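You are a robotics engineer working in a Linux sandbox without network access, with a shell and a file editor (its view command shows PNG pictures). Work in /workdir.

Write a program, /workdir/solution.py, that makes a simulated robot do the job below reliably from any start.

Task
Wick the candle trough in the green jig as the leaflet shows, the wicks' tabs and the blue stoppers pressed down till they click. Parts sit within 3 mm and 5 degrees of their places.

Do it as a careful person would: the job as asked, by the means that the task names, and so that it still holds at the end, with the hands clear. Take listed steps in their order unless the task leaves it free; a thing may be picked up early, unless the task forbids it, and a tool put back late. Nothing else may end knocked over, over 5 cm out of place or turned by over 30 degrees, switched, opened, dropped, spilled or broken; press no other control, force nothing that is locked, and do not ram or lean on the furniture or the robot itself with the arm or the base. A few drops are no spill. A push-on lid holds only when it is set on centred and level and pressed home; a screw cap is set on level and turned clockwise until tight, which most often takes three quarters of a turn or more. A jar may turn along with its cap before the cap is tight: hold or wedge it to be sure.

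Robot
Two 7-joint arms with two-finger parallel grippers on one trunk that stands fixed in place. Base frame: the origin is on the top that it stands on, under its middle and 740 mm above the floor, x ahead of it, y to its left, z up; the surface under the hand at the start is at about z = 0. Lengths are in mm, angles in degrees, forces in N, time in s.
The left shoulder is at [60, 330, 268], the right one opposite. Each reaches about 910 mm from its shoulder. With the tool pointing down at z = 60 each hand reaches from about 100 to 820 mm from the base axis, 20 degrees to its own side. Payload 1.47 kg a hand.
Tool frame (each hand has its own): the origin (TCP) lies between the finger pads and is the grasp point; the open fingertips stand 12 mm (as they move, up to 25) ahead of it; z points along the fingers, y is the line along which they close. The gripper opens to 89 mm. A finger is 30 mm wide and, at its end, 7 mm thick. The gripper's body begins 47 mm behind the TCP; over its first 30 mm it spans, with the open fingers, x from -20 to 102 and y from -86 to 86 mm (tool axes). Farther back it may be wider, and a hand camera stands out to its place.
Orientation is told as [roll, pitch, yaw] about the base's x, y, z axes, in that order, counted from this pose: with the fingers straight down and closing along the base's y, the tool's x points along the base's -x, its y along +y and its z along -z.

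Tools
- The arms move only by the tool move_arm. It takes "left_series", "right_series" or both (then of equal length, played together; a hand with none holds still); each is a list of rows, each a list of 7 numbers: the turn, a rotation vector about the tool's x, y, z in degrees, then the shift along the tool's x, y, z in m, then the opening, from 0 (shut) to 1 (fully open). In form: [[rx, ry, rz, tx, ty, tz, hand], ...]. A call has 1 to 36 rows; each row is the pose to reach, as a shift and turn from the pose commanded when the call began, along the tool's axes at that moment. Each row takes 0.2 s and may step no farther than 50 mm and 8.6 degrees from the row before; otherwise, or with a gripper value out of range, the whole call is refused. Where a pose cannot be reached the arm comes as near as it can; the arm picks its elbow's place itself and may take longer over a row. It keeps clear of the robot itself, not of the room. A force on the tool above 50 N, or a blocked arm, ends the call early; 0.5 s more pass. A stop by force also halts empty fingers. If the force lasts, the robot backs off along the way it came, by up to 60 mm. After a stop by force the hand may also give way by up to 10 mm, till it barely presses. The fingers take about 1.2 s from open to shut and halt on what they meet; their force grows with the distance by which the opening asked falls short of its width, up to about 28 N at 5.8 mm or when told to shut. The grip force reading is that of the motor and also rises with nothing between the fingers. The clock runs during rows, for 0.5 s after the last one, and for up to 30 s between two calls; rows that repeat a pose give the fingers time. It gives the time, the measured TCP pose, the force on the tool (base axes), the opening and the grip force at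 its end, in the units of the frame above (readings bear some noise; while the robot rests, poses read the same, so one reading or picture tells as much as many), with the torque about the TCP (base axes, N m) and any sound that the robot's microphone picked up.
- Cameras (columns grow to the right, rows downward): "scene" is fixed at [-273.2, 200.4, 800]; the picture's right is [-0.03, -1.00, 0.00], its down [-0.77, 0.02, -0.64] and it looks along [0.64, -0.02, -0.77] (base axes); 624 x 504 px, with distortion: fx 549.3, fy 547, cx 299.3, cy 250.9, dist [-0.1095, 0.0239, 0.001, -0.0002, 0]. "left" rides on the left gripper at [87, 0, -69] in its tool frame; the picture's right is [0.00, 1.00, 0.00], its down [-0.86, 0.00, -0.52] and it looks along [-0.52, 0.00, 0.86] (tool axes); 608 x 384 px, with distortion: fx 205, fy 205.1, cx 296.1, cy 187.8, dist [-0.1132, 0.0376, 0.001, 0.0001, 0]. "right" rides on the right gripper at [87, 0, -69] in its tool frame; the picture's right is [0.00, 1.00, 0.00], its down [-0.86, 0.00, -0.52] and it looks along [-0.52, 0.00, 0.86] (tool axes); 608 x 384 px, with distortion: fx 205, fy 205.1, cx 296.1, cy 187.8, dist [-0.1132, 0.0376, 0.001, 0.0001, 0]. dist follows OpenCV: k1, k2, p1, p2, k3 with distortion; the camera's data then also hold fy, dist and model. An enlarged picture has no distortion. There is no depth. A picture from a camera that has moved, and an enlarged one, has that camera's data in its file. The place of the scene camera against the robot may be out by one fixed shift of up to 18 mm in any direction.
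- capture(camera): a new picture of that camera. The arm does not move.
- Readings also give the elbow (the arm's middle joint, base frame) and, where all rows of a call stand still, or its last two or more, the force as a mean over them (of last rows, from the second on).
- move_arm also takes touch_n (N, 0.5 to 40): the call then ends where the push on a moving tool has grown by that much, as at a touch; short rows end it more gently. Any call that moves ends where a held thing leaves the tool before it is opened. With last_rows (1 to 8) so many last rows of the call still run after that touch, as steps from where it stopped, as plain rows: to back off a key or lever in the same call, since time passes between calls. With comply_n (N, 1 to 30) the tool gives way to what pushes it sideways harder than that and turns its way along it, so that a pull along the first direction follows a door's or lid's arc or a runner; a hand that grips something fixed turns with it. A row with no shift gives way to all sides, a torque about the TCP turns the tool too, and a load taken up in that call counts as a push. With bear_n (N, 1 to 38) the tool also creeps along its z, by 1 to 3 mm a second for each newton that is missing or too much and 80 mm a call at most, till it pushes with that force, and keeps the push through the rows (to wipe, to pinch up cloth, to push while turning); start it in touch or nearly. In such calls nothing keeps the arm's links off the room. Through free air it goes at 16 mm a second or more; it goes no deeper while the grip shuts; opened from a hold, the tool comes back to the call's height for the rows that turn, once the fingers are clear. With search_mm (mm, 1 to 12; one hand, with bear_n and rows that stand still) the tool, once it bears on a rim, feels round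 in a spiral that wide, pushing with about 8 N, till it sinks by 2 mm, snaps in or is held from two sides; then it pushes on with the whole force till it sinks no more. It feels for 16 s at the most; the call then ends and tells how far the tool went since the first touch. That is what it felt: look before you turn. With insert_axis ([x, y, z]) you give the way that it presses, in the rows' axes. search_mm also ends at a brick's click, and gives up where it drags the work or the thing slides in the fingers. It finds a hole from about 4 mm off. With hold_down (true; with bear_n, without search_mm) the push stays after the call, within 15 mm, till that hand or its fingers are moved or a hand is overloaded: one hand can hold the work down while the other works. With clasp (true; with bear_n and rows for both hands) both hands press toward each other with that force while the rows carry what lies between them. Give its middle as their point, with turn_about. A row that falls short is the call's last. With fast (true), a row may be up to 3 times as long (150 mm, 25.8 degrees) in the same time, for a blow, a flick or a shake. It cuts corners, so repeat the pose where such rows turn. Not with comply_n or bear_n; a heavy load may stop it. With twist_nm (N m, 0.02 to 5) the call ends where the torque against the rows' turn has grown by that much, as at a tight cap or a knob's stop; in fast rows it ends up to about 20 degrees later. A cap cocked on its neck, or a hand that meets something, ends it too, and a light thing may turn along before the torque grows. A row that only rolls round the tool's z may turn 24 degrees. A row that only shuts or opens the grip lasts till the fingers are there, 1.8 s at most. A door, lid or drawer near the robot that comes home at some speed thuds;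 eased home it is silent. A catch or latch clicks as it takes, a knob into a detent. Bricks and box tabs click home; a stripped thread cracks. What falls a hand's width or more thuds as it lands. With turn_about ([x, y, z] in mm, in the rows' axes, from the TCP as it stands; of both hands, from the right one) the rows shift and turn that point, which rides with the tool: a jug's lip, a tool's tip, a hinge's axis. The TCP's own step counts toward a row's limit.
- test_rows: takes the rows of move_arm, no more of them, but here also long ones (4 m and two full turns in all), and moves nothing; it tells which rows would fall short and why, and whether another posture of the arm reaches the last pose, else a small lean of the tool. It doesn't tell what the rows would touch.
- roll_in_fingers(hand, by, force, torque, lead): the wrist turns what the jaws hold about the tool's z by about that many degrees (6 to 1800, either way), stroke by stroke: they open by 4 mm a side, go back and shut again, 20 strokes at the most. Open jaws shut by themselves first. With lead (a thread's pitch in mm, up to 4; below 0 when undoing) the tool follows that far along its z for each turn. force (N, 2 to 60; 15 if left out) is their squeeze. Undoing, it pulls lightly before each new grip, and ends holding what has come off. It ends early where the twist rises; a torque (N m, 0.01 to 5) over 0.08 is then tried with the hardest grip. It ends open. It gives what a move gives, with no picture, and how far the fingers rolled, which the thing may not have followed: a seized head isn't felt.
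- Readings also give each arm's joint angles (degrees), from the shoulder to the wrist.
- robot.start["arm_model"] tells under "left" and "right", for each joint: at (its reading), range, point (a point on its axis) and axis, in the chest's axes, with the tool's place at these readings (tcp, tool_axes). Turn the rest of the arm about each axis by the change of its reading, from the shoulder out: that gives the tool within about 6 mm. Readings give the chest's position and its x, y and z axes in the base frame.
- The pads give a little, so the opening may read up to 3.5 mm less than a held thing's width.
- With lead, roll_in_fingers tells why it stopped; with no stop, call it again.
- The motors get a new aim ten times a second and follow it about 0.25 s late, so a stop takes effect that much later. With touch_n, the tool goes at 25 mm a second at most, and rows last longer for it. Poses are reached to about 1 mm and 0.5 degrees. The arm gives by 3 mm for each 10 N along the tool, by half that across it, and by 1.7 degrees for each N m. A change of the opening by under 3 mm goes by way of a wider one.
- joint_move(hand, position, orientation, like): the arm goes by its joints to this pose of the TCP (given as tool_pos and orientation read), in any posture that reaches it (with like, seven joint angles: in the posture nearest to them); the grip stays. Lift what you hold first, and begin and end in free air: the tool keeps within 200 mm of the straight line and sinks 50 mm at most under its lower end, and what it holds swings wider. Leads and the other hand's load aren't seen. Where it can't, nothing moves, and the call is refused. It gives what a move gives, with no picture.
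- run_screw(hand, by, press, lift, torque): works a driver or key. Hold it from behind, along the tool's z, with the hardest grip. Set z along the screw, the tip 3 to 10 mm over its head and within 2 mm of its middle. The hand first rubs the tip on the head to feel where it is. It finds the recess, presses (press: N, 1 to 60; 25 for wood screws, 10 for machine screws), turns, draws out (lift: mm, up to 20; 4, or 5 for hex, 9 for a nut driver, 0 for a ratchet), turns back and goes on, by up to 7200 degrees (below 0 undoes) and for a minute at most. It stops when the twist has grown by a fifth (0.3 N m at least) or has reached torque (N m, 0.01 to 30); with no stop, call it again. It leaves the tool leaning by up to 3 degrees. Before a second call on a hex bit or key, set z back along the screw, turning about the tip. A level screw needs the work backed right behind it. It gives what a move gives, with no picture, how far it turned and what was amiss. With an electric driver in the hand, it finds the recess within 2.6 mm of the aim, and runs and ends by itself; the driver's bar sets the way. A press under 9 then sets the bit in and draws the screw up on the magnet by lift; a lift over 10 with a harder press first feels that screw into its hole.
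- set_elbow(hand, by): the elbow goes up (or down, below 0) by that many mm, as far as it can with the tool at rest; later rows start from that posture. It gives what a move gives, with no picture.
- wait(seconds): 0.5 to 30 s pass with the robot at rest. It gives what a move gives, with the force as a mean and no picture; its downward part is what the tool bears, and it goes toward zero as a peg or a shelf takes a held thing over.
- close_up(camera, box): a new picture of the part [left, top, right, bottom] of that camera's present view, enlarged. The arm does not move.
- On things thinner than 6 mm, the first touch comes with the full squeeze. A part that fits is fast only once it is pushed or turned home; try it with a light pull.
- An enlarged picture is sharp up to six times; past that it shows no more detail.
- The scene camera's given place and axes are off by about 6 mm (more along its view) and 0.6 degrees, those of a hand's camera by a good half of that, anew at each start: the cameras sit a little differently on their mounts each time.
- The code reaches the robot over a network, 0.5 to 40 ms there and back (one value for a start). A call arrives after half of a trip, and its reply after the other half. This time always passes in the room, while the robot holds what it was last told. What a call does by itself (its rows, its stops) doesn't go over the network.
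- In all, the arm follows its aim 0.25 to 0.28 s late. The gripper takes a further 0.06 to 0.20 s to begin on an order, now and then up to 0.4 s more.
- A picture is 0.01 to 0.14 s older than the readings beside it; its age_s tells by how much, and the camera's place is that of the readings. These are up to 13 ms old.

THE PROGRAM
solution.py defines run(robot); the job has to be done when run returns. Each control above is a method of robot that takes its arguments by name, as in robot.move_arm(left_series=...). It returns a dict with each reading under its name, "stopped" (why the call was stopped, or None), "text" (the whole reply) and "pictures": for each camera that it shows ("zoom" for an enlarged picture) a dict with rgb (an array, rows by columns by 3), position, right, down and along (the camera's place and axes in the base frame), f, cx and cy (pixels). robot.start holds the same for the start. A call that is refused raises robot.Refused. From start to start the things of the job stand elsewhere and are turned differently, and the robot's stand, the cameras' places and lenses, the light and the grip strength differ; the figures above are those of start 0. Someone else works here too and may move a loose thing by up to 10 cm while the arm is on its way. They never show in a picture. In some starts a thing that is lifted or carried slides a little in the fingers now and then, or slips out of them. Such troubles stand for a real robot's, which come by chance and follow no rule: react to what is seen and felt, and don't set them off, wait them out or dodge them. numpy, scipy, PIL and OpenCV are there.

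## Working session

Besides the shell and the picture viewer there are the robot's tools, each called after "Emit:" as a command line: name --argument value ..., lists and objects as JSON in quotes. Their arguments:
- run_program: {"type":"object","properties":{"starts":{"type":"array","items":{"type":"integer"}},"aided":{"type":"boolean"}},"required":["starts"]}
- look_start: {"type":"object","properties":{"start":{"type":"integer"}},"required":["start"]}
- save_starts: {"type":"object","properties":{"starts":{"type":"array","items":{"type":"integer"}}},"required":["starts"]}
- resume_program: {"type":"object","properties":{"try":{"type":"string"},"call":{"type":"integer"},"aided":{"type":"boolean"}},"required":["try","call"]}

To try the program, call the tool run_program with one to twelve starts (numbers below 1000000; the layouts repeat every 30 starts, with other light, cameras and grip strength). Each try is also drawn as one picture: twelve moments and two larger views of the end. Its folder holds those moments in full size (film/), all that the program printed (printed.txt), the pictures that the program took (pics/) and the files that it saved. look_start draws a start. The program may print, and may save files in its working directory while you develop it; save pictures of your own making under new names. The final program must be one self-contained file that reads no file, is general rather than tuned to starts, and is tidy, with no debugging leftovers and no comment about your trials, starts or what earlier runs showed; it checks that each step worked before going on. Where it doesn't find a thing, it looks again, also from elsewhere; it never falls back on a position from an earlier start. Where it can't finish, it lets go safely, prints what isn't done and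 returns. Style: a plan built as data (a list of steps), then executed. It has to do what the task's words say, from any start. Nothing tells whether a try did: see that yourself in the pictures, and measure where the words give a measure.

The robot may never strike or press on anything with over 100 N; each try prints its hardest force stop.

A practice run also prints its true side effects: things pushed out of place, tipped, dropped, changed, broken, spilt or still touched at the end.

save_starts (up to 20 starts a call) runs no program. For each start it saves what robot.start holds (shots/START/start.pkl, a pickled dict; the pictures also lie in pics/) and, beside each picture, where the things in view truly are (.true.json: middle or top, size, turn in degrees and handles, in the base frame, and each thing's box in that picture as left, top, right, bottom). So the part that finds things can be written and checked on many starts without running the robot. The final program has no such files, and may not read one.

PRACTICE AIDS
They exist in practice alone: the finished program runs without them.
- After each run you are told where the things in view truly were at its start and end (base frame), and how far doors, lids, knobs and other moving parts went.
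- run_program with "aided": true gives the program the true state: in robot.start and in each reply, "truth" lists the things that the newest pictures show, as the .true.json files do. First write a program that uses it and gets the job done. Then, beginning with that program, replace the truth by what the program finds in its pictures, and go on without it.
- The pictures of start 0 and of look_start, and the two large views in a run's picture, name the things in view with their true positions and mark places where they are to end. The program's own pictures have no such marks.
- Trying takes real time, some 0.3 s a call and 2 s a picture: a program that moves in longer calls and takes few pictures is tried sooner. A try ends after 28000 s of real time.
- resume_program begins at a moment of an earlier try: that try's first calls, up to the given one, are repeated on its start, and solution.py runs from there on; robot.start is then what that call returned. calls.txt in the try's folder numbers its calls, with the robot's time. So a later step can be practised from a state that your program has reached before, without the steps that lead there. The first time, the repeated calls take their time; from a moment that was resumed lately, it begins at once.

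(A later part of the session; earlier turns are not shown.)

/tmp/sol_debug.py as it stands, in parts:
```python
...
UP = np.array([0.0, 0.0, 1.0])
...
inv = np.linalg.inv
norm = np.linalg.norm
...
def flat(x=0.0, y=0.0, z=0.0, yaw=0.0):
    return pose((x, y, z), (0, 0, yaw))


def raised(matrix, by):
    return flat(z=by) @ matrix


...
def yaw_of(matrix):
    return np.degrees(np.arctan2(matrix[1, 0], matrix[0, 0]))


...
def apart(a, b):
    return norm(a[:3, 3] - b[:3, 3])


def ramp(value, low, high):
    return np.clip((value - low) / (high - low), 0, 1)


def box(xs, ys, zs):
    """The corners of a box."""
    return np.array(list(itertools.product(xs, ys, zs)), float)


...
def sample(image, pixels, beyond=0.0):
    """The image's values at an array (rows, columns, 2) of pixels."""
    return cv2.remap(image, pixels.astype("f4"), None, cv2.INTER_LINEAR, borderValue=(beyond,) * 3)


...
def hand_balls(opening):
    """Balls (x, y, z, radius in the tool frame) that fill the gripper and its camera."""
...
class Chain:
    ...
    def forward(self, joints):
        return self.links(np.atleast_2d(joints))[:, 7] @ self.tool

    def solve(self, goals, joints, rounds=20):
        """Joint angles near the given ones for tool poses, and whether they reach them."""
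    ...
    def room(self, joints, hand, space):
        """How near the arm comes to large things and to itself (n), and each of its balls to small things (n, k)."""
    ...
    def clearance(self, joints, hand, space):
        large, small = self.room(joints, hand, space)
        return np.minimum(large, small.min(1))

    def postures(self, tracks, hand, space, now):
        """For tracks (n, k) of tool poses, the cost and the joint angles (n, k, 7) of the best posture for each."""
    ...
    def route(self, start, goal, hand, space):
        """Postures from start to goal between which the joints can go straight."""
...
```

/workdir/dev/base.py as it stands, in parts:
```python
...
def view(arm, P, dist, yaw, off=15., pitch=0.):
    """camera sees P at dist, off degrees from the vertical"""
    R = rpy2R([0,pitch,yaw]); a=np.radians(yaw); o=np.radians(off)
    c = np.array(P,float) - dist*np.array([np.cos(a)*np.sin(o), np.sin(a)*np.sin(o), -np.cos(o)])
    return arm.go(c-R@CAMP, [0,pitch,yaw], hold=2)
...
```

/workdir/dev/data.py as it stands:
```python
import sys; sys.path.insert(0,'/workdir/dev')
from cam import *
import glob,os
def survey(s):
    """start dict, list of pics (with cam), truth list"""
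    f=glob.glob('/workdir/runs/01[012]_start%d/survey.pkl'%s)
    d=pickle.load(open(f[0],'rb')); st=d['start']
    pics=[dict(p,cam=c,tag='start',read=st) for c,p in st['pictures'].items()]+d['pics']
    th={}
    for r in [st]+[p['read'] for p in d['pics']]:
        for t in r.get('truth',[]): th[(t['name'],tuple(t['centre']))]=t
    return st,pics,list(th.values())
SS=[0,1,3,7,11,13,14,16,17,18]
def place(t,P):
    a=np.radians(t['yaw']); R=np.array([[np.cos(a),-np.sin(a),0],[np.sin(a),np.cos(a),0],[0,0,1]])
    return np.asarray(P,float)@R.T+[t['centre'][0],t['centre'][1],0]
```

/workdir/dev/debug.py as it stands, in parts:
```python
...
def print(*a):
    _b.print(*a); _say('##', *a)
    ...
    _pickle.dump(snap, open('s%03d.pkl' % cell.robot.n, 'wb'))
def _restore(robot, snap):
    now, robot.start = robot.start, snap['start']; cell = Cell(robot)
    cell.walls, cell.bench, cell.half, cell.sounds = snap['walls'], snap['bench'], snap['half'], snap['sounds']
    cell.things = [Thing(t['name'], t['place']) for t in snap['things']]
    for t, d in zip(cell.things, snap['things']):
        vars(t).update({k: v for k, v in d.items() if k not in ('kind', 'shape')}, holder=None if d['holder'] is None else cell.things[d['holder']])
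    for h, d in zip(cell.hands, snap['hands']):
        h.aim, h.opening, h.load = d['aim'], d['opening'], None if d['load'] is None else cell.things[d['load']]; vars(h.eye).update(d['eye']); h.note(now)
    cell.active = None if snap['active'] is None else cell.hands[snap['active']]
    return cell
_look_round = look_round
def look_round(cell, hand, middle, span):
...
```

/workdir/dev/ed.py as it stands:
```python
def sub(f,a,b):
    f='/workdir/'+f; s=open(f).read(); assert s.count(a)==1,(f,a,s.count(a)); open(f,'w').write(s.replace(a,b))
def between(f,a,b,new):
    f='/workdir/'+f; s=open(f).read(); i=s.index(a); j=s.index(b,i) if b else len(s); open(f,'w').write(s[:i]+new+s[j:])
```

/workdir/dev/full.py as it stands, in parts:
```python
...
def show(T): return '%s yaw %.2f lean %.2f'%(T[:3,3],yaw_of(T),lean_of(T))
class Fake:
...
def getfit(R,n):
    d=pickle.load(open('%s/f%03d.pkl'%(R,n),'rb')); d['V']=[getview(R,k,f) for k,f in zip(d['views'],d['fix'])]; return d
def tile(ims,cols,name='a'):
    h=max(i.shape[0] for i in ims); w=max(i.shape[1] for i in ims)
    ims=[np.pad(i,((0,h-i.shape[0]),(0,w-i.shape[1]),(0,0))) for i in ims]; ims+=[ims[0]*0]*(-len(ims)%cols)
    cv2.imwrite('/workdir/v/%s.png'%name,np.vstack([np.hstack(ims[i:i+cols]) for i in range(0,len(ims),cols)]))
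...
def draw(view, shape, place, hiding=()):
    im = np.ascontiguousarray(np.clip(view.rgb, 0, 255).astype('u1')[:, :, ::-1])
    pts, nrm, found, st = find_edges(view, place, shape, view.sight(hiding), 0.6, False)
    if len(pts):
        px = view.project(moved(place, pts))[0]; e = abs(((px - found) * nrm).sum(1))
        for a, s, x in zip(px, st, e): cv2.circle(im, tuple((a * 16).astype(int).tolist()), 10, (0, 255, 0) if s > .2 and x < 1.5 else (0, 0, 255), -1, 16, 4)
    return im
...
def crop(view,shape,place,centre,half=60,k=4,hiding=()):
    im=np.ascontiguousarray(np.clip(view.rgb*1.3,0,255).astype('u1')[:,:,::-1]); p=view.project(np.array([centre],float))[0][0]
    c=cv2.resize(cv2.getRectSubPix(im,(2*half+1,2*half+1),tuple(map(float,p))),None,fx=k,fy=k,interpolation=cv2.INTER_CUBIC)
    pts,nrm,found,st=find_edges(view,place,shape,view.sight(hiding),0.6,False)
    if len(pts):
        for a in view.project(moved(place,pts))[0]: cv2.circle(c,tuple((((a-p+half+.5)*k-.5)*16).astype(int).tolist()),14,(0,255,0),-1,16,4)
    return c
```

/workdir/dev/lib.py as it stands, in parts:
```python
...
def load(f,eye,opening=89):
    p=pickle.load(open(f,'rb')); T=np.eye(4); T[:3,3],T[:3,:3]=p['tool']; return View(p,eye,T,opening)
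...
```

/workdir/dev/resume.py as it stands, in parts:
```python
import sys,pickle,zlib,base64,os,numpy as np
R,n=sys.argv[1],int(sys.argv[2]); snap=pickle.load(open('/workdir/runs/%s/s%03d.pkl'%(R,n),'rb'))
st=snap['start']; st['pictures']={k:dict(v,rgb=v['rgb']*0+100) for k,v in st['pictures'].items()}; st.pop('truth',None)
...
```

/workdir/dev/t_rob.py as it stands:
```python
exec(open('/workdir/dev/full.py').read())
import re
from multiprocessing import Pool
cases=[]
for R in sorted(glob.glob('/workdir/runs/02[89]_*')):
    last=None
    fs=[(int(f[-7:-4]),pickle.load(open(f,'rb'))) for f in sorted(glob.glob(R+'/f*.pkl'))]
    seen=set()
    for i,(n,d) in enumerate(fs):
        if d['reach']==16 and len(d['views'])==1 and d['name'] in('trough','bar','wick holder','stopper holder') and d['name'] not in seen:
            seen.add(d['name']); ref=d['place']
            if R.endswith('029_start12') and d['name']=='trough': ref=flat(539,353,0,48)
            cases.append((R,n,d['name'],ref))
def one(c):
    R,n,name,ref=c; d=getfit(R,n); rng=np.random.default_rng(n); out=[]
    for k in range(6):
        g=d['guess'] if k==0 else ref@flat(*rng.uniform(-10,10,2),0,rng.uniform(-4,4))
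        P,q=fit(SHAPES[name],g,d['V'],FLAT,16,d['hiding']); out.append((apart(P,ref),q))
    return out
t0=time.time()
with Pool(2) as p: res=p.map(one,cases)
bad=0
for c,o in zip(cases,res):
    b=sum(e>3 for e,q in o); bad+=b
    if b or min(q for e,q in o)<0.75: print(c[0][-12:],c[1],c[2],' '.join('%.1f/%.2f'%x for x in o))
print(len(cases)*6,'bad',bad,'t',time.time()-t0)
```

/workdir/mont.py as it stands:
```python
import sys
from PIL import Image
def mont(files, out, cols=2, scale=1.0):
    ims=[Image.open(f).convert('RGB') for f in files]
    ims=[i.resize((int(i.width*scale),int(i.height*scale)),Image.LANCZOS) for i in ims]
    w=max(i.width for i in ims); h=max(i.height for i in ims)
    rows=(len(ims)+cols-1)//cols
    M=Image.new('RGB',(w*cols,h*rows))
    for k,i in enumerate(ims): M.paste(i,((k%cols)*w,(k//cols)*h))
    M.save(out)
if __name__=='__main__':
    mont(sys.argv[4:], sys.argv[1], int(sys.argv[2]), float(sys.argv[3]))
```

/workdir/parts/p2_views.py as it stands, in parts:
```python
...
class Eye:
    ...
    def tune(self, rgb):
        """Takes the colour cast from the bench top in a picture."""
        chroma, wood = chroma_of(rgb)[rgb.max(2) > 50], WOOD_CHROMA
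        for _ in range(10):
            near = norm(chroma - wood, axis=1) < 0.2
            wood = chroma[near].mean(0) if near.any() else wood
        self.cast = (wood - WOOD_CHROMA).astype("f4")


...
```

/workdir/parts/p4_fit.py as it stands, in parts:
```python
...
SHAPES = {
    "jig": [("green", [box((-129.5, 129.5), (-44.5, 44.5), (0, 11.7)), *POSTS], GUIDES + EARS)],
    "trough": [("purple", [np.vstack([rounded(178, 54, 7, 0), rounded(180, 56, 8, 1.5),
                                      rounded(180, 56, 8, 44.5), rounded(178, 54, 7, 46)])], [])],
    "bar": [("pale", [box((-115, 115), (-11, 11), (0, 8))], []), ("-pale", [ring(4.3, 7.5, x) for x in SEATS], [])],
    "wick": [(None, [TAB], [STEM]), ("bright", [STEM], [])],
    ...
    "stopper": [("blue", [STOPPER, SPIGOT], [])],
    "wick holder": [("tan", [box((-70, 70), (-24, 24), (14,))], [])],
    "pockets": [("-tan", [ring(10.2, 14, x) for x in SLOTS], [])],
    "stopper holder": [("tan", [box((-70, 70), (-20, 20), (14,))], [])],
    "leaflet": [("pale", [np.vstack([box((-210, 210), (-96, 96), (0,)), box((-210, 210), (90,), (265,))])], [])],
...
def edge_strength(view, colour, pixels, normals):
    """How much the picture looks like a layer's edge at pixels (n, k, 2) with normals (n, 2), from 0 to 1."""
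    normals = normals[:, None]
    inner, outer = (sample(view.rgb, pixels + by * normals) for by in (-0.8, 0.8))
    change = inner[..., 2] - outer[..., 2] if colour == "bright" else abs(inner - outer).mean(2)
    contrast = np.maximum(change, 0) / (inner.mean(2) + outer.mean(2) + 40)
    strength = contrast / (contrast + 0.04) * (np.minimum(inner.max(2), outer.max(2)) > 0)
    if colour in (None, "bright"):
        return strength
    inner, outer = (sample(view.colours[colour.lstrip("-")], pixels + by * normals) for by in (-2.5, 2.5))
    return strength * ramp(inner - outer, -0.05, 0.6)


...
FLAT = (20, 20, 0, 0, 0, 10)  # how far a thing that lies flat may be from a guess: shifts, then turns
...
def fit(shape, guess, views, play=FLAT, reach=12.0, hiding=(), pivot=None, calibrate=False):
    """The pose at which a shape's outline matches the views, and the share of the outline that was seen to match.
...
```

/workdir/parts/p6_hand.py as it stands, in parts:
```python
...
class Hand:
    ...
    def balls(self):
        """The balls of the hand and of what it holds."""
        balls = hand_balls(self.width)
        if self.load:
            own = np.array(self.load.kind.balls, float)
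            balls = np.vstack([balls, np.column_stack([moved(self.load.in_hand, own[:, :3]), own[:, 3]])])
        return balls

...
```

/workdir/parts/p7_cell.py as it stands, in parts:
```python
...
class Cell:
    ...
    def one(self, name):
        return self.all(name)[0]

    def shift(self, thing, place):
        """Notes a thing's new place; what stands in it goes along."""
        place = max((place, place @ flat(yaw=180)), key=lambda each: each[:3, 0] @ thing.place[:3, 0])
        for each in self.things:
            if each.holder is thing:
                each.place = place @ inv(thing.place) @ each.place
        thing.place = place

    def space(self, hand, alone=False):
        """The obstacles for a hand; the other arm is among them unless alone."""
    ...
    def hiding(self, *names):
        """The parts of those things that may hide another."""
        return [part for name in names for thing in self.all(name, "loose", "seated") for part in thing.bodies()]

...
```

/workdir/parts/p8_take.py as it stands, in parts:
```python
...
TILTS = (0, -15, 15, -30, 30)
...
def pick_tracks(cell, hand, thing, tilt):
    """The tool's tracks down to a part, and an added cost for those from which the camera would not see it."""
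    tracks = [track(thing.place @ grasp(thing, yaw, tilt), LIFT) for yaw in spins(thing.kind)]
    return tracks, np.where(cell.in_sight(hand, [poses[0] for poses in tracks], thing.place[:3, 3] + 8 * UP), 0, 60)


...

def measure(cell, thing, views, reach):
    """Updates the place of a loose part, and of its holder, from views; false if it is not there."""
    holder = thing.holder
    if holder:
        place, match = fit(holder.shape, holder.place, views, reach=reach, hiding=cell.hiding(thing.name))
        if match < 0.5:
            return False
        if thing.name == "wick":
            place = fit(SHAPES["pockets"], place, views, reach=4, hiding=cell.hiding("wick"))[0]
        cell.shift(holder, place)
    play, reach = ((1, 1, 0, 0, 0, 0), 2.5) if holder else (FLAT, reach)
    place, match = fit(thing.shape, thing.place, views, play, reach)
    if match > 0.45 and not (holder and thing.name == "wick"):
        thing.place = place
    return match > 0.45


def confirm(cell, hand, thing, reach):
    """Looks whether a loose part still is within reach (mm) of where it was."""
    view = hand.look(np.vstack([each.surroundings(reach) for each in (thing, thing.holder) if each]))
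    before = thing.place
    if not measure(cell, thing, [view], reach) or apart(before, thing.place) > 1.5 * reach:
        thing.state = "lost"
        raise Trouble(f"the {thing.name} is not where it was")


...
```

View /workdir/v/a.png

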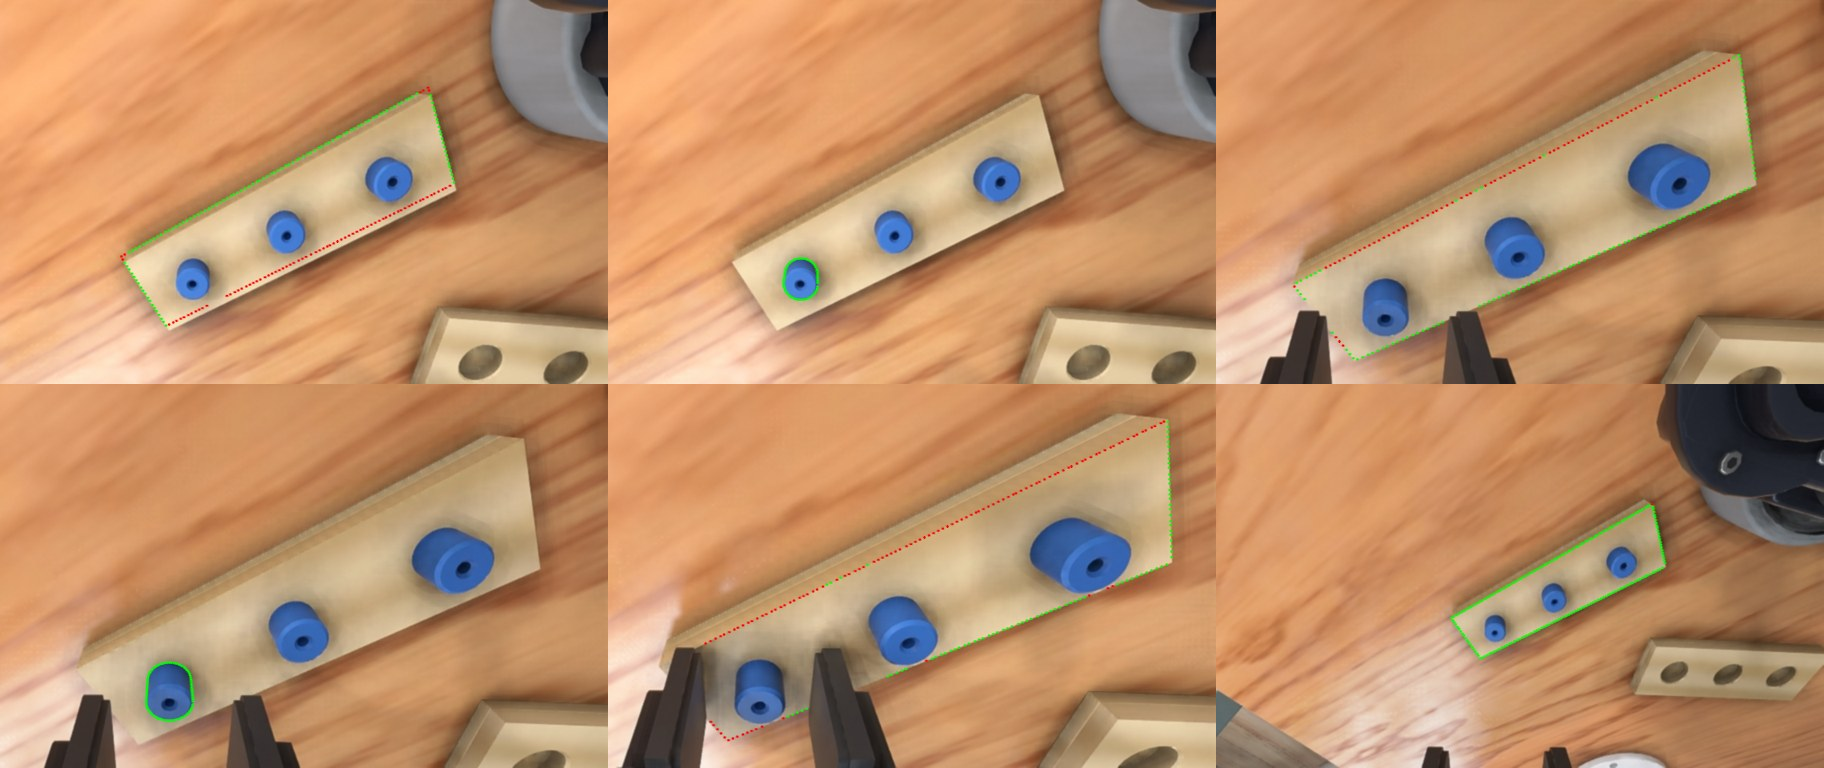

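```bash
cd /workdir; python - <<'E'
exec(open('/workdir/dev/ed.py').read())
sub('parts/p4_fit.py','''    inner, outer = (sample(view.colours[colour.lstrip("-")], pixels + by * normals) for by in (-2.5, 2.5))
    return strength * ramp(inner - outer, -0.05, 0.6)''','''    inner, outer, beyond = (sample(view.colours[colour.lstrip("-")], pixels + by * normals) for by in (-2.5, 2.5, 6))
    return strength * ramp(inner - np.maximum(outer, beyond * (colour[0] != "-")), -0.05, 0.6)''')
sub('parts/p4_fit.py','box((-70, 70), (-24, 24), (14,))','box((-70, 70), (-24, 24), (0, 14))')
sub('parts/p4_fit.py','box((-70, 70), (-20, 20), (14,))','box((-70, 70), (-20, 20), (0, 14))')
between('parts/p8_take.py','def measure(','def confirm(','''def measure(cell, thing, views, reach):
    """Updates the place of a loose part, and of its holder, from views; false if it is not there."""
    holder = thing.holder
    if holder and thing.name == "wick":
        place, match = fit(SHAPES["pockets"], holder.place, views, reach=reach, hiding=cell.hiding("wick"))
        place = place @ inv(holder.place) @ thing.place
        match = min(match, fit(thing.shape, place, views, (1, 1, 0, 0, 0, 0), 2.5)[1])
    else:
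        place, match = fit(thing.shape, thing.place, views, reach=reach, pivot=flat(*thing.place[:3, 3]))
    if match < 0.45 or apart(place, thing.place) > 1.5 * reach:
        return False
    if holder:
        cell.shift(holder, place @ inv(thing.place) @ holder.place)
    thing.place = place
    return True


''')
between('parts/p8_take.py','    before = thing.place\n    if not measure','        thing.state = "lost"','''    if not measure(cell, thing, [view], reach):
''')
sub('dev/t_rob.py',"d['name'] in('trough','bar','wick holder','stopper holder') and d['name'] not in seen:\n            seen.add(d['name']); ref=d['place']",
"d['name'] in('trough','bar','wick holder','stopper holder') and d['name'] not in seen:\n            seen.add(d['name']); ref=d['place']\n            if d['name']=='stopper holder': ref=fs[i+1][1]['place']; d['name']='stopper'\n            if d['name']=='wick holder': d['name']='pockets'; D=getfit(R,n); ref=fit(SHAPES['pockets'],ref,D['V'],FLAT,4,D['hiding'])[0]")
sub('dev/t_rob.py',"g=d['guess'] if k==0 else","g=d['guess'] if k==0 and name!='stopper' else")
sub('dev/t_rob.py',"FLAT,16,d['hiding'])","FLAT,16,d['hiding'] if name!='stopper' else ())")
sub('dev/t_rob.py',"range(6)","range(10)")
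sub('dev/t_rob.py',"len(cases)*6","len(cases)*10")
E
OMP_NUM_THREADS=1 python dev/t_rob.py
```

```text
460 bad 0 t 46.8670380115509
```

```bash
cd /workdir; cat >> dev/full.py <<'E'
def _mk():
    s=open('/workdir/dev/debug.py').read(); i=s.index('def _restore'); j=s.index('_look_round = '); return s[i:j]
exec(_mk())
def lastq(R,n):
    import re
    q={}
    for l in open(R+'/log.txt'):
        m=re.match(r'\s*\d+ (\d+) joint (\w) .* q \[([^\]]*)\]',l)
        if m and int(m[1])<=n: q[m[2]]=np.array(m[3].split(),float)
    return q
def snapcell(R,n):
    snap=pickle.load(open('%s/s%03d.pkl'%(R,n),'rb')); cell=_restore(Fake(snap['start']),snap)
    for h in cell.hands:
        q=lastq(R,n).get(h.side[0],h.joints); h.joints=h.chain.solve(h.aim[None],q[None])[0][0]; h.tool=h.aim; h.width=h.opening
    return cell,snap
E
ls runs/029_start{1,17,13}/s*.pkl; cat > /tmp/t2.py <<'E'
exec(open('/workdir/dev/full.py').read())
for R,n in(('runs/029_start1',217),('runs/029_start17',163)):
    fs=sorted(glob.glob(R+'/s[0-9]*.pkl')); n=int(fs[-2][-7:-4])
    cell,snap=snapcell(R,n); th=cell.one('bar'); print(R,show(th.place),[h.joints.round() for h in cell.hands])
    for h in cell.hands:
        for tilt in TILTS+(-45,45):
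            tr,ex=pick_tracks(cell,h,th,tilt); o=[]
            for alone in(True,False):
                c,q=h.chain.postures(np.array(tr),hand_balls(46),cell.space(h,alone),None); o.append(c+ex)
            print(h.side,tilt,*o)
E
python /tmp/t2.py; grep -m4 "joint l" runs/029_start13/log.txt | cut -c1-150
```

```text
runs/029_start1/s010.pkl
runs/029_start1/s097.pkl
runs/029_start1/s123.pkl
runs/029_start1/s150.pkl
runs/029_start1/s185.pkl
runs/029_start1/s212.pkl
runs/029_start1/s214.pkl
runs/029_start1/s216.pkl
runs/029_start1/s218.pkl
runs/029_start1/s220.pkl
runs/029_start13/s010.pkl
runs/029_start17/s010.pkl
runs/029_start17/s078.pkl
runs/029_start17/s101.pkl
runs/029_start17/s127.pkl
runs/029_start17/s161.pkl
runs/029_start17/s163.pkl
runs/029_start17/s165.pkl
runs/029_start17/s167.pkl
runs/029_start17/s169.pkl
runs/029_start17/s171.pkl
runs/029_start1 [ -12. -120.   12.] yaw 132.00 lean 0.00 [array([  59.,   35.,   -5.,   69.,   13.,   87., -140.]), array([ 28., -30.,   1.,  70.,   2.,  90., 110.])]
left 0 [inf inf] [inf inf]
left -15 [3.38  inf] [inf inf]
left 15 [ inf 7.23] [inf inf]
left -30 [3.5 inf] [inf inf]
left 30 [ inf 3.53] [inf inf]
left -45 [inf inf] [inf inf]
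left 45 [  inf 50.28] [inf inf]
right 0 [inf inf] [inf inf]
right -15 [inf inf] [inf inf]
right 15 [48.14   inf] [48.14   inf]
right -30 [inf inf] [inf inf]
right 30 [inf inf] [inf inf]
right -45 [inf inf] [inf inf]
right 45 [inf inf] [inf inf]
runs/029_start17 [184. 420.  12.] yaw 88.00 lean 0.00 [array([ -27.,  -30.,   -1.,   70.,   -2.,   90., -130.]), array([ 64.,   2.,  10., 116.,  -0.,  62.,  15.])]
left 0 [inf inf] [inf inf]
left -15 [inf inf] [inf inf]
left 15 [23.97   inf] [23.97   inf]
left -30 [  inf 10.42] [  inf 10.42]
left 30 [10.1  inf] [10.1  inf]
left -45 [inf inf] [inf inf]
left 45 [4.52  inf] [4.52  inf]
right 0 [inf inf] [inf inf]
right -15 [22.08   inf] [inf inf]
right 15 [ inf 7.55] [inf inf]
right -30 [34.07   inf] [inf inf]
right 30 [  inf 35.36] [inf inf]
right -45 [inf inf] [inf inf]
right 45 [  inf 62.79] [inf inf]
```

```bash
cd /workdir; ls runs/029_start13/film | tail -3; python mont.py v/a.png 3 1 $(ls runs/029_start1/film/* | tail -1) $(ls runs/029_start17/film/* | tail -1) $(ls runs/029_start13/film/* | tail -1)
```

```text
09_58s.png
10_64s.png
11_68s.png
```

View /workdir/v/a.png

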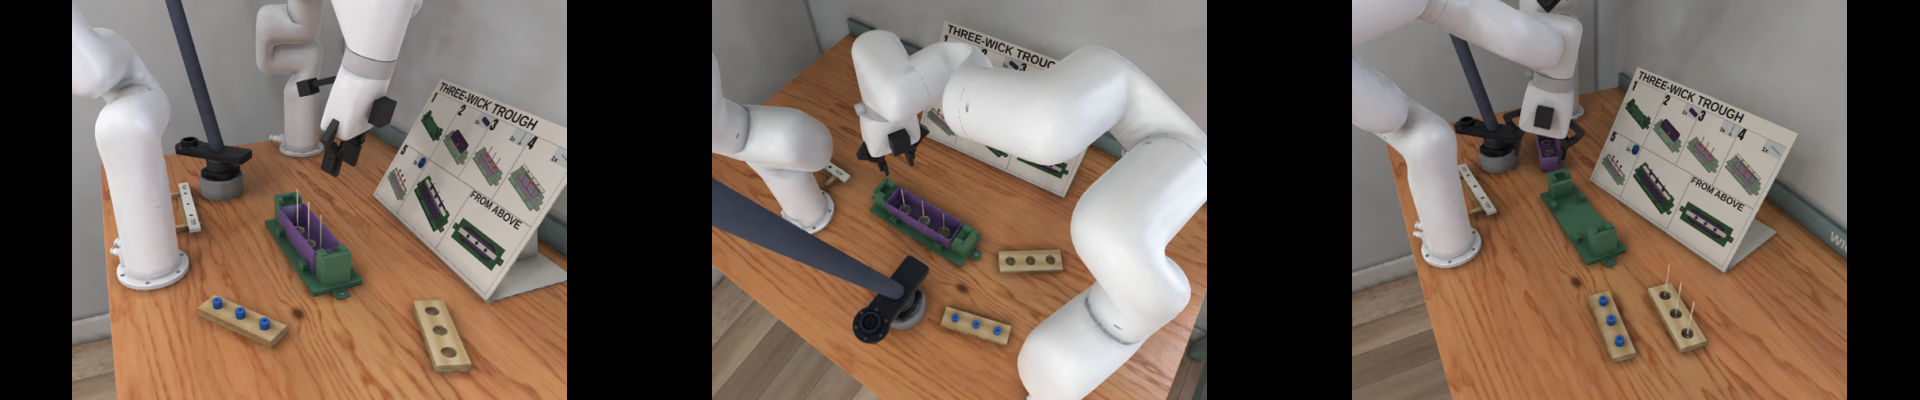

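```bash
cd /workdir; head -14 runs/029_start13/log.txt | cut -c1-200; grep -n "meet" runs/029_start13/log.txt; cat > /tmp/t2.py <<'E'
exec(open('/workdir/dev/full.py').read())
cell,snap=snapcell('runs/029_start13',10); L,Rr=cell.hands
print([h.joints.round() for h in cell.hands],[ (inv(w[0])[:3,3],yaw_of(inv(w[0]))) for w in cell.walls], show(cell.bench),cell.half, show(cell.one('leaflet').place))
print(L.chain.limits.T)
for h in cell.hands:
    print('clear now',h.chain.room(h.joints[None],h.balls(),cell.space(h))[0],h.chain.room(h.joints[None],h.balls(),cell.space(h,True))[0])
hand=L; chain, balls = hand.chain, hand.balls()
postures = np.array([[turn, lean, 0, bend, 0, 90, hand.joints[6]] for turn in range(-150, 151, 15) for lean, bend in ((-45, 130), (-40, 105), (-30, 70), (-15, 45))], float)
free = chain.clearance(postures, balls, cell.space(hand)); print(free.reshape(-1,4).T.round())
for i in np.argsort(-free)[:8]:
    try: print(postures[i],len(chain.route(hand.joints,postures[i],balls,cell.space(hand))))
    except Trouble as t: print(postures[i],t)
Rr.joints=np.array([64,-33,-15,160,-5,66,-50.])
for dz in (0,25,60):
    q=Rr.chain.solve(raised(Rr.chain.forward(Rr.joints),dz),Rr.joints[None])[0]
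    print(dz,Rr.chain.room(q,Rr.balls(),cell.space(Rr))[0],Rr.chain.room(q,Rr.balls(),cell.space(Rr,True))[0])
E
python /tmp/t2.py
```

```text
   3 1 move_ l t2 [387.0, -52.1, 387.2] [0 0 0] F [1.1, -0.6, 0.0] w 88.9 n8   
   8 6 move_ l t8 [214.1, -54.5, 458.4] [ 0 45  0] F [0.7, -0.4, 0.2] w 88.9 n8   
  49 ## STEP trough right -15
  53 11 move_ r t23 [172.2, -458.7, 488.8] [ 0 45  0] F [0.5, -0.6, 0.3] w 89.0 n1   
  54 12 joint r t26 [286.0, -430.8, 363.5] [ 32  -1 120] F [1.3, 0.2, -0.1] w 89.0 q [-29 -26  18 120 -14 109  43] dq 1   
  55 13 joint r t28 [348.2, -313.0, 244.1] [  -1  -16 -126] F [-0.7, -0.3, -0.1] w 89.0 q [  0 -27  10 138  -6  80 -44] dq 3   
  57 14 joint r t31 [322.3, -183.0, 148.8] [  0   0 -20] F [-0.8, -0.5, -0.5] w 89.0 q [  24  -28    5  157    3   51 -133] dq 1   
  60 17 joint r t34 [336.7, -195.1, 173.0] [11  0 -9] F [0.5, 0.0, 0.0] w 89.0 q [  46  -37  -26  158   -8   50 -141] dq 0   
  61 18 joint r t35 [323.4, -186.9, 142.8] [22  5  4] F [-0.6, -0.7, 0.5] w 89.0 q [  68  -46  -57  160  -20   48 -150] dq 0   
  62 19 joint r t37 [343.7, -149.1, 188.2] [14 12 26] F [0.0, -0.2, -0.3] w 89.0 q [ 106  -50  -70  136  -30   76 -147] dq 1   
  63 20 joint r t38 [366.4, -110.3, 197.1] [ 0 25 40] F [0.9, -0.6, 0.0] w 89.0 q [ 143  -56  -82  111  -41  104 -144] dq 1   
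  65 23 joint r t42 [333.7, -127.3, 238.3] [-11  10 -45] F [0.4, -0.5, -0.4] w 89.0 q [113 -46 -64 127 -28  87 -71] dq 3   
  66 24 joint r t44 [303.2, -138.5, 221.9] [ -11   -2 -130] F [-0.8, -0.2, -0.3] w 89.0 q [ 83 -39 -44 143 -16  71   2] dq 4   
  67 25 joint r t46 [284.7, -166.1, 152.2] [  0 -10 140] F [0.5, 0.1, 1.0] w 89.0 q [ 62 -36 -32 158 -10  57  81] dq 3   
26:  86 43 move_ r t68 [200.1, -153.9, 161.8] [-13  -4 -74] F [0.0, -0.6, 0.5] w 84.0 n7   right hand out of reach, approached as far as the arm can: row 2 (row 2: the arm would meet the other arm; short by 8.0 mm and 0.0 degrees)
[array([  46.,   11.,    1.,   73.,   38.,  124., -119.]), array([-56., -26.,  24., 101., -22., 138., 131.])] [(array([962.38, 494.38,   0.  ], dtype=float32), np.float32(44.999996)), (array([-480.38,  652.38,    0.  ], dtype=float32), np.float32(135.0))] [ 320. -148.    0.] yaw 45.00 lean 0.00 [408.47 631.91] [488. -40.   0.] yaw -36.00 lean 0.00
[[-175. -116. -175.   -3. -175.  -95. -175.]
 [ 175.  118.  175.  181.  175.  178.  175.]]
clear now [58.66] [58.66]
clear now [84.42] [84.42]
[[-223. -225. -205. -166. -130.  -79.  -78.  -80.  -61.  -73.  -99. -115. -119. -110. -119. -115.  -99.  -73.  -37.  -16.  -45.]
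 [-239. -245. -229. -190. -137.  -84.  -94. -101.  -84.  -62.  -84.  -96.  -98.  -88.  -98.  -96.  -84.  -62.  -31.  -16.  -49.]
 [-222. -229. -213. -176. -119.  -64.  -78.  -85.  -69.  -38.  -50.  -55.  -52.  -45.  -52.  -55.  -51.  -38.  -33.  -16.  -44.]
 [-248. -256. -239. -199. -142.  -82. -104. -111.  -95.  -55.    2.    6.    7.   12.    7.    3.   -9.  -16.  -76.  -58.  -52.]]
[  45.    -15.      0.     45.      0.     90.   -119.32] 2
[  30.    -15.      0.     45.      0.     90.   -119.32] 2
[  60.    -15.      0.     45.      0.     90.   -119.32] 2
[  15.    -15.      0.     45.      0.     90.   -119.32] 2
[  75.    -15.      0.     45.      0.     90.   -119.32] 2
[   0.    -15.      0.     45.      0.     90.   -119.32] 2
[  90.    -15.      0.     45.      0.     90.   -119.32] 2
[ 135.    -30.      0.     70.      0.     90.   -119.32] no free way for the arm
0 [37.98] [105.1]
25 [14.99] [112.91]
60 [-19.03] [114.41]
```

```bash
cd /workdir; for s in 0 2 7 8 11 14; do echo == $s; grep -n "POP at" runs/029_start$s/log.txt | cut -d: -f1 | while read n; do awk -v n=$n 'NR<n && /fit.* tip/ {t=$0} NR<n && /fit.* stopper q/ {u=$0} NR==n-1 {p=$0} NR==n+1 {print t; print u; print p; print $0}' runs/029_start$s/log.txt | cut -c1-135; echo; done; done
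```

```text
== 0
 305   fit049 tip q0.94 [288.84 164.25 107.  ] y105.2 l0.0 d [0.22 0.28 0.  ] 
 304   fit048 stopper q0.87 [-0.02 -0.45 -9.79] y-89.9 l0.2 d [-0.26 -0.44  0.01] 
 321 261 move_ l t337 [289.2, 163.6, 105.1] [ 0  0 15] F [0.2, -0.3, 0.6] w 8.1 n2   
 322 262 move_ l t338 [289.2, 164.2, 103.9] [ 0  0 15] F [-0.6, 0.3, 4.3] w 8.1 n2   heard: pop, snap

== 2
 314   fit050 tip q0.64 [287.   163.55 107.  ] y45.0 l0.0 d [-1.5  -0.44  0.  ] 
 314   fit049 stopper q0.96 [-0.34  0.19 -9.4 ] y0.2 l0.1 d [-0.2  0.2  0. ] 
 318 239 move_ r t331 [287.4, 163.7, 138.2] [   0    0 -135] F [-0.3, 0.1, -0.7] w 14.5 n1   
 319 240 move_ r t332 [287.5, 163.6, 137.0] [   0    0 -135] F [-0.1, -0.4, -0.3] w 14.5 n1   heard: pop

 401   fit066 tip q0.99 [366.3  242.58 107.  ] y45.0 l0.0 d [0.07 0.77 0.  ] 
 401   fit065 stopper q0.95 [  4.55   0.28 -12.98] y90.1 l0.2 d [-0.02  0.26  0.03] 
 422 341 move_ r t470 [366.4, 243.0, 104.2] [  0   0 135] F [0.4, 1.9, 2.4] w 7.8 n2   heard: snap
 425 342 move_ r t477 [365.9, 242.1, 164.4] [  0   0 135] F [-0.2, 0.4, 0.2] w 7.8 n31   heard: pop

== 7
 503   fit066 tip q0.93 [146.27  23.31 107.  ] y14.7 l0.0 d [-0.58  0.23 -0.  ] 
 503   fit065 stopper q0.95 [ -4.33   0.33 -12.41] y29.9 l0.1 d [-0.27  0.3   0.  ] 
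 519 326 move_ r t492 [146.8, 23.9, 105.0] [  0   0 165] F [0.5, -0.2, 0.8] w 9.3 n2   
 520 327 move_ r t493 [147.0, 24.3, 104.2] [  0   0 165] F [0.5, -0.8, 3.1] w 9.3 n2   heard: snap, pop

== 8
 322   fit053 tip q0.93 [289.26 164.65 107.  ] y-15.0 l0.0 d [0.69 0.65 0.  ] 
 322   fit052 stopper q0.90 [-0.15  0.19 -7.42] y-30.3 l1.5 d [-0.1   0.15  1.39] 
 339 260 move_ r t355 [288.9, 163.4, 105.3] [   0    0 -165] F [-0.5, 0.2, -0.3] w 8.3 n2   
 340 261 move_ r t356 [289.2, 164.5, 104.9] [   0    0 -165] F [0.1, -0.6, 1.5] w 8.3 n2   heard: pop

== 11
 351   fit056 tip q0.96 [287.77 163.99 107.  ] y135.1 l0.0 d [-0.64  0.11 -0.  ] 
 351   fit055 stopper q0.97 [-0.47 -0.17 -9.4 ] y-60.0 l0.4 d [-0.36 -0.19  0.  ] 
 358 260 move_ l t368 [286.7, 162.7, 140.0] [ 0  0 15] F [0.0, 0.2, -0.2] w 14.4 n1   
 358 261 move_ l t369 [285.7, 163.1, 139.3] [ 0  0 15] F [0.3, 0.2, 1.3] w 14.4 n1   heard: pop

 351   fit056 tip q0.96 [287.77 163.99 107.  ] y135.1 l0.0 d [-0.64  0.11 -0.  ] 
 351   fit055 stopper q0.97 [-0.47 -0.17 -9.4 ] y-60.0 l0.4 d [-0.36 -0.19  0.  ] 
 393 292 move_ l t410 [289.3, 163.4, 131.0] [ 0  0 15] F [-5.3, 0.3, 16.4] w 0.2 n2   
 396 293 move_ l t415 [288.4, 163.9, 163.7] [ 0  0 15] F [0.1, -0.9, 0.0] w 0.2 n21   heard: pop

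 351   fit056 tip q0.96 [287.77 163.99 107.  ] y135.1 l0.0 d [-0.64  0.11 -0.  ] 
 351   fit055 stopper q0.97 [-0.47 -0.17 -9.4 ] y-60.0 l0.4 d [-0.36 -0.19  0.  ] 
 423 322 move_ l t450 [367.0, 241.5, 130.8] [ 0  0 15] F [-3.9, 0.2, 15.0] w 0.2 n2   
 426 323 move_ l t454 [365.1, 242.1, 165.0] [ 0  0 15] F [-0.6, 0.6, 0.0] w 0.2 n21   heard: pop

== 14
 325   fit050 tip q0.65 [288.93 161.54 107.  ] y14.9 l0.0 d [ 0.6  -2.48  0.  ] 
 325   fit049 stopper q0.94 [  5.16   0.49 -12.59] y-29.9 l0.4 d [0.11 0.46 0.01] 
 331 251 move_ r t343 [288.7, 161.8, 140.2] [   0  -15 -135] F [-1.4, 1.4, 0.9] w 13.9 n1   
 331 252 move_ r t344 [288.5, 161.3, 140.1] [   0  -15 -135] F [0.2, -0.5, 0.6] w 24.0 n1   heard: pop
```

```bash
cd /workdir; awk '/fit056 tip/{f=1} f{print; n++} n>78{exit}' runs/029_start11/log.txt | cut -c1-135 | grep -v "w 0.[0-9] n2   $" ; echo; awk '/fit.* tip q/ && !/check/{n++} n>=1{print; m++} m>26{exit}' <(sed -n '/STEP stopper/,$p' runs/029_start9/log.txt) | cut -c1-135
```

```text
 351   fit056 tip q0.96 [287.77 163.99 107.  ] y135.1 l0.0 d [-0.64  0.11 -0.  ] 
 353 252 move_ l t362 [287.9, 163.4, 140.1] [ 0  0 15] F [0.5, -0.8, -0.3] w 14.4 n6 touch 8  
 353 253 move_ l t363 [286.9, 164.0, 140.1] [ 0  0 15] F [0.1, -0.5, 0.0] w 14.4 n1   
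 354 254 move_ l t364 [286.9, 164.0, 141.2] [ 0  0 15] F [-1.1, 0.1, 0.7] w 14.4 n1   
 355 255 move_ l t364 [287.1, 164.1, 140.0] [ 0  0 15] F [-0.4, 0.0, -0.5] w 14.4 n1   
 355 256 move_ l t365 [287.1, 164.1, 140.1] [ 0  0 15] F [-0.4, 0.2, -1.3] w 14.4 n1   
 356 257 move_ l t366 [288.1, 163.4, 140.1] [ 0  0 15] F [0.5, 0.0, -0.6] w 14.4 n1   
 356 258 move_ l t366 [287.9, 163.4, 140.0] [ 0  0 15] F [-0.5, 0.6, -0.1] w 14.4 n1   
 357 259 move_ l t367 [287.1, 163.8, 140.1] [ 0  0 15] F [-0.9, -0.2, 0.0] w 14.4 n1   
 358 260 move_ l t368 [286.7, 162.7, 140.0] [ 0  0 15] F [0.0, 0.2, -0.2] w 14.4 n1   
 358 ## POP at call 261
 358 261 move_ l t369 [285.7, 163.1, 139.3] [ 0  0 15] F [0.3, 0.2, 1.3] w 14.4 n1   heard: pop
 359 262 move_ l t369 [285.7, 163.1, 139.3] [ 0  0 15] F [-0.5, 0.0, 0.3] w 14.4 n1   
 360 263 move_ l t370 [286.4, 163.2, 138.4] [ 0  0 15] F [2.1, 0.5, 2.1] w 14.4 n1   heard: snap
 361 264 move_ l t371 [286.3, 163.3, 138.4] [ 0  0 15] F [2.3, -0.1, 2.1] w 14.4 n1   
 362 265 move_ l t372 [286.3, 163.3, 136.9] [ 0  0 15] F [1.3, 0.1, 2.5] w 14.4 n1   
 363 266 move_ l t373 [285.7, 163.9, 135.4] [ 0  0 15] F [0.5, 0.0, -0.1] w 24.7 n1   
 363 267 move_ l t374 [285.2, 163.9, 156.0] [ 0  0 15] F [0.1, 0.2, -0.7] w 24.7 n5   
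 364 268 move_ l t376 [285.3, 163.8, 156.0] [ 0  0 15] F [-0.1, -0.6, 0.0] w 9.0 n1   
 366 269 joint l t377 [287.8, 164.6, 164.6] [ 0  0 15] F [0.0, -0.5, 0.9] w 9.0 q [  33  -34    3  158    2   56 -131] dq 2   
 368 271 move_ l t383 [287.9, 163.8, 111.7] [ 0  0 15] F [0.1, -0.7, -0.4] w 9.0 n27 touch 4  
 369 272 move_ l t384 [287.9, 163.7, 110.4] [ 0  0 15] F [-0.2, 0.4, 0.9] w 9.0 n2   
 369 273 move_ l t385 [287.7, 164.2, 108.2] [ 0  0 15] F [0.0, 0.0, 0.7] w 9.0 n2   
 370 274 move_ l t386 [287.7, 163.9, 107.3] [ 0  0 15] F [-0.4, -1.1, 0.4] w 9.0 n2   
 370 275 move_ l t386 [287.5, 164.3, 105.2] [ 0  0 15] F [-0.3, 0.5, 1.0] w 9.0 n2   
 371 276 move_ l t387 [287.6, 164.2, 104.9] [ 0  0 15] F [0.1, 0.5, 1.3] w 9.0 n2   
 372 277 move_ l t388 [287.9, 163.8, 104.3] [ 0  0 15] F [0.2, 1.0, 3.2] w 9.0 n2   heard: snap
 375 278 move_ l t395 [287.6, 164.0, 164.0] [ 0  0 15] F [0.5, 0.1, 0.4] w 9.0 n31   
 376 279 move_ l t396 [287.6, 164.0, 163.9] [ 0  0 15] F [-0.7, -0.9, 0.8] w 0.2 n1   
 377 280 joint l t397 [288.4, 163.6, 163.9] [ 0  0 15] F [0.4, 0.5, -0.4] w 0.2 q [  33  -34    3  158    2   56 -131] dq 2   
 379 282 move_ l t400 [288.2, 164.6, 139.4] [ 0  0 15] F [-0.2, -0.1, -0.5] w 0.2 n13 touch 4  
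 396 ## POP at call 293
 396 293 move_ l t415 [288.4, 163.9, 163.7] [ 0  0 15] F [0.1, -0.9, 0.0] w 0.2 n21   heard: pop
 397 294 move_ l t416 [288.3, 163.9, 163.5] [ 0  0 15] F [0.5, 0.4, 0.2] w 0.2 n1   
 398 295 joint l t417 [327.8, 203.3, 164.3] [ 0  0 15] F [0.0, -0.5, -0.7] w 0.2 q [  21  -31    4  156    3   54 -142] dq 0   
 400 297 move_ l t420 [326.5, 203.0, 139.2] [ 0  0 15] F [-0.5, -0.7, 0.6] w 0.2 n14 touch 4  
 411 308 move_ l t434 [326.9, 203.5, 164.5] [ 0  0 15] F [0.5, 0.3, 0.9] w 0.2 n21   
 411 309 move_ l t435 [327.0, 203.5, 164.5] [ 0  0 15] F [-0.4, -0.2, 0.8] w 0.2 n1   
 412 310 joint l t437 [366.3, 242.0, 164.4] [ 0  0 15] F [0.0, 0.3, -0.1] w 0.2 q [  12  -25    4  152    2   53 -151] dq 1   
 415 312 move_ l t440 [366.2, 242.9, 139.9] [ 0  0 15] F [-0.1, 0.2, -0.3] w 0.2 n14 touch 4  
 426 ## POP at call 323
 426 323 move_ l t454 [365.1, 242.1, 165.0] [ 0  0 15] F [-0.6, 0.6, 0.0] w 0.2 n21   heard: pop
 426 ## a wick's tab is out of its ring; trying again
 426 324 move_ l t456 [365.1, 242.1, 164.9] [ 0  0 15] F [-0.2, -0.2, -0.7] w 33.9 n1   
 427 325 move_ l t457 [365.7, 241.5, 200.1] [ 0  0 15] F [-1.3, 0.0, 0.7] w 33.9 n6   
 428 326 move_ l t458 [365.7, 241.5, 200.0] [ 0  0 15] F [0.6, 0.0, -0.6] w 8.1 n1   
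 430 327 joint l t460 [288.0, 164.1, 164.6] [ 0  0 15] F [-0.1, 0.8, 0.6] w 8.1 q [  32  -34    4  158    3   56 -131] dq 1   
 432 329 move_ l t466 [288.0, 164.9, 111.9] [ 0  0 15] F [-0.1, -0.3, -0.3] w 8.1 n27 touch 4  
 433 330 move_ l t467 [288.2, 164.3, 110.1] [ 0  0 15] F [0.2, 0.9, -0.7] w 8.1 n2   

 299   fit049 tip q0.57 [290.96 163.55 107.  ] y75.0 l0.0 d [ 2.49 -0.32  0.  ] 
 301 217 move_ l t299 [290.4, 163.9, 141.0] [  0   0 165] F [0.2, -0.4, 0.5] w 14.7 n6 touch 8  
 302 218 move_ l t300 [290.5, 163.7, 140.3] [  0   0 165] F [-0.4, -0.3, 1.0] w 14.7 n1   
 302 219 move_ l t301 [290.6, 163.5, 140.2] [  0   0 165] F [-0.6, 0.3, 3.0] w 14.7 n1   
 303 220 move_ l t302 [290.7, 163.4, 140.2] [  0   0 165] F [-1.7, 0.4, 5.7] w 14.7 n1   
 304 221 move_ l t302 [290.7, 163.4, 140.2] [  0   0 165] F [-1.4, 2.0, 4.2] w 14.7 n1   
 305 222 move_ l t303 [291.0, 163.2, 140.1] [  0   0 165] F [-2.2, 1.3, 9.9] w 14.7 n1   
 306 223 move_ l t304 [291.2, 163.3, 140.3] [  0   0 165] F [-2.6, 2.4, 8.9] w 14.7 n1   
 307 224 move_ l t305 [291.1, 163.3, 140.3] [  0   0 165] F [0.3, -1.0, 1.1] w 24.1 n1   
 308 225 move_ l t307 [290.6, 163.6, 155.7] [  0   0 165] F [-0.1, 0.0, -0.1] w 24.1 n5   
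 308 226 move_ l t308 [290.6, 163.6, 155.6] [  0   0 165] F [0.0, -0.8, 0.4] w 7.9 n1   
 309 227 joint l t309 [290.8, 163.6, 165.3] [  0   0 165] F [0.1, -0.9, 0.7] w 7.9 q [ 60 -36 -24 157 -16  58  34] dq 1   
 312 229 move_ l t316 [290.4, 163.8, 111.5] [  0   0 165] F [-0.7, -1.3, -0.4] w 7.9 n28 touch 4  
 312 230 move_ l t317 [290.5, 164.2, 110.3] [  0   0 165] F [-0.1, 0.6, 0.9] w 7.9 n2   
 313 231 move_ l t318 [290.6, 163.8, 108.7] [  0   0 165] F [0.3, -0.6, 0.3] w 7.9 n2   
 313 232 move_ l t318 [290.8, 163.8, 107.7] [  0   0 165] F [-0.4, -0.2, -0.5] w 7.9 n2   
 314 233 move_ l t319 [290.8, 163.8, 106.6] [  0   0 165] F [0.1, -0.6, 0.1] w 7.9 n2   
 314 234 move_ l t320 [291.0, 163.8, 104.6] [  0   0 165] F [-0.1, -0.3, 0.1] w 7.9 n2   
 315 235 move_ l t321 [290.8, 163.9, 103.3] [  0   0 165] F [-0.3, -0.5, -1.5] w 7.9 n2   
 315 236 move_ l t322 [290.8, 163.8, 102.1] [  0   0 165] F [-0.1, -0.5, 0.5] w 7.9 n2   
 316 237 move_ l t323 [290.9, 163.7, 99.7] [  0   0 165] F [-0.7, 0.1, 0.9] w 7.9 n2   
 316 238 move_ l t324 [290.8, 163.9, 98.8] [  0   0 165] F [-0.5, 0.9, 0.0] w 7.9 n2   
 317 239 move_ l t325 [291.0, 163.5, 97.5] [  0   0 165] F [-0.4, -1.1, -0.6] w 7.9 n2   
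 317 240 move_ l t326 [290.7, 163.8, 95.7] [  0   0 165] F [-1.8, 1.5, 2.1] w 7.9 n2   
 318 241 move_ l t327 [290.5, 164.0, 95.3] [  0   0 165] F [-1.9, 1.3, 2.6] w 7.9 n2   
 319 242 move_ l t328 [290.4, 164.2, 93.8] [  0   0 165] F [-2.1, 0.7, 1.8] w 7.9 n2   
 322 243 move_ l t335 [291.5, 163.3, 164.7] [  0   0 165] F [-0.5, -0.2, 0.4] w 7.9 n31   
```

```bash
cd /workdir; cat > /tmp/t3.py <<'E'
exec(open('/workdir/dev/full.py').read())
ims=[]
for R in sorted(glob.glob('runs/02[89]_*')):
    for f in sorted(glob.glob(R+'/f*.pkl')):
        n=int(f[-7:-4]); d=pickle.load(open(f,'rb'))
        if d['name']=='tip' and len(d['views'])==1 and len(d['hiding']):
            d=getfit(R,n); P,q=fit(SHAPES['tip'],d['guess'],d['V'],d['play'],d['reach'],d['hiding'])
            cam=d['V'][0].camera; r=cam[:3,0]*(1,1,0); r/=norm(r); a=np.cross(UP,r); e=(P-d['guess'])[:3,3]
            c=crop(d['V'][0],SHAPES['tip'],P,P[:3,3]-4*UP,36,2,d['hiding'])
            cv2.putText(c,'%s %d q%.2f'%(R[-2:],n,q),(2,12),0,0.45,(0,255,255)); cv2.putText(c,'%.1f %.1f'%(e@r,e@a),(2,140),0,0.45,(0,255,255)); ims.append(c)
tile(ims,9)
tile([draw(getfit('runs/029_start9',49)['V'][0],SHAPES['tip'],getfit('runs/029_start9',49)['place']),draw(getfit('runs/029_start14',50)['V'][0],SHAPES['tip'],getfit('runs/029_start14',50)['place'])],2,'b')
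E
python /tmp/t3.py; python mont.py v/a.png 1 1.3 v/a.png v/b.png
```

```text
(no output)
```

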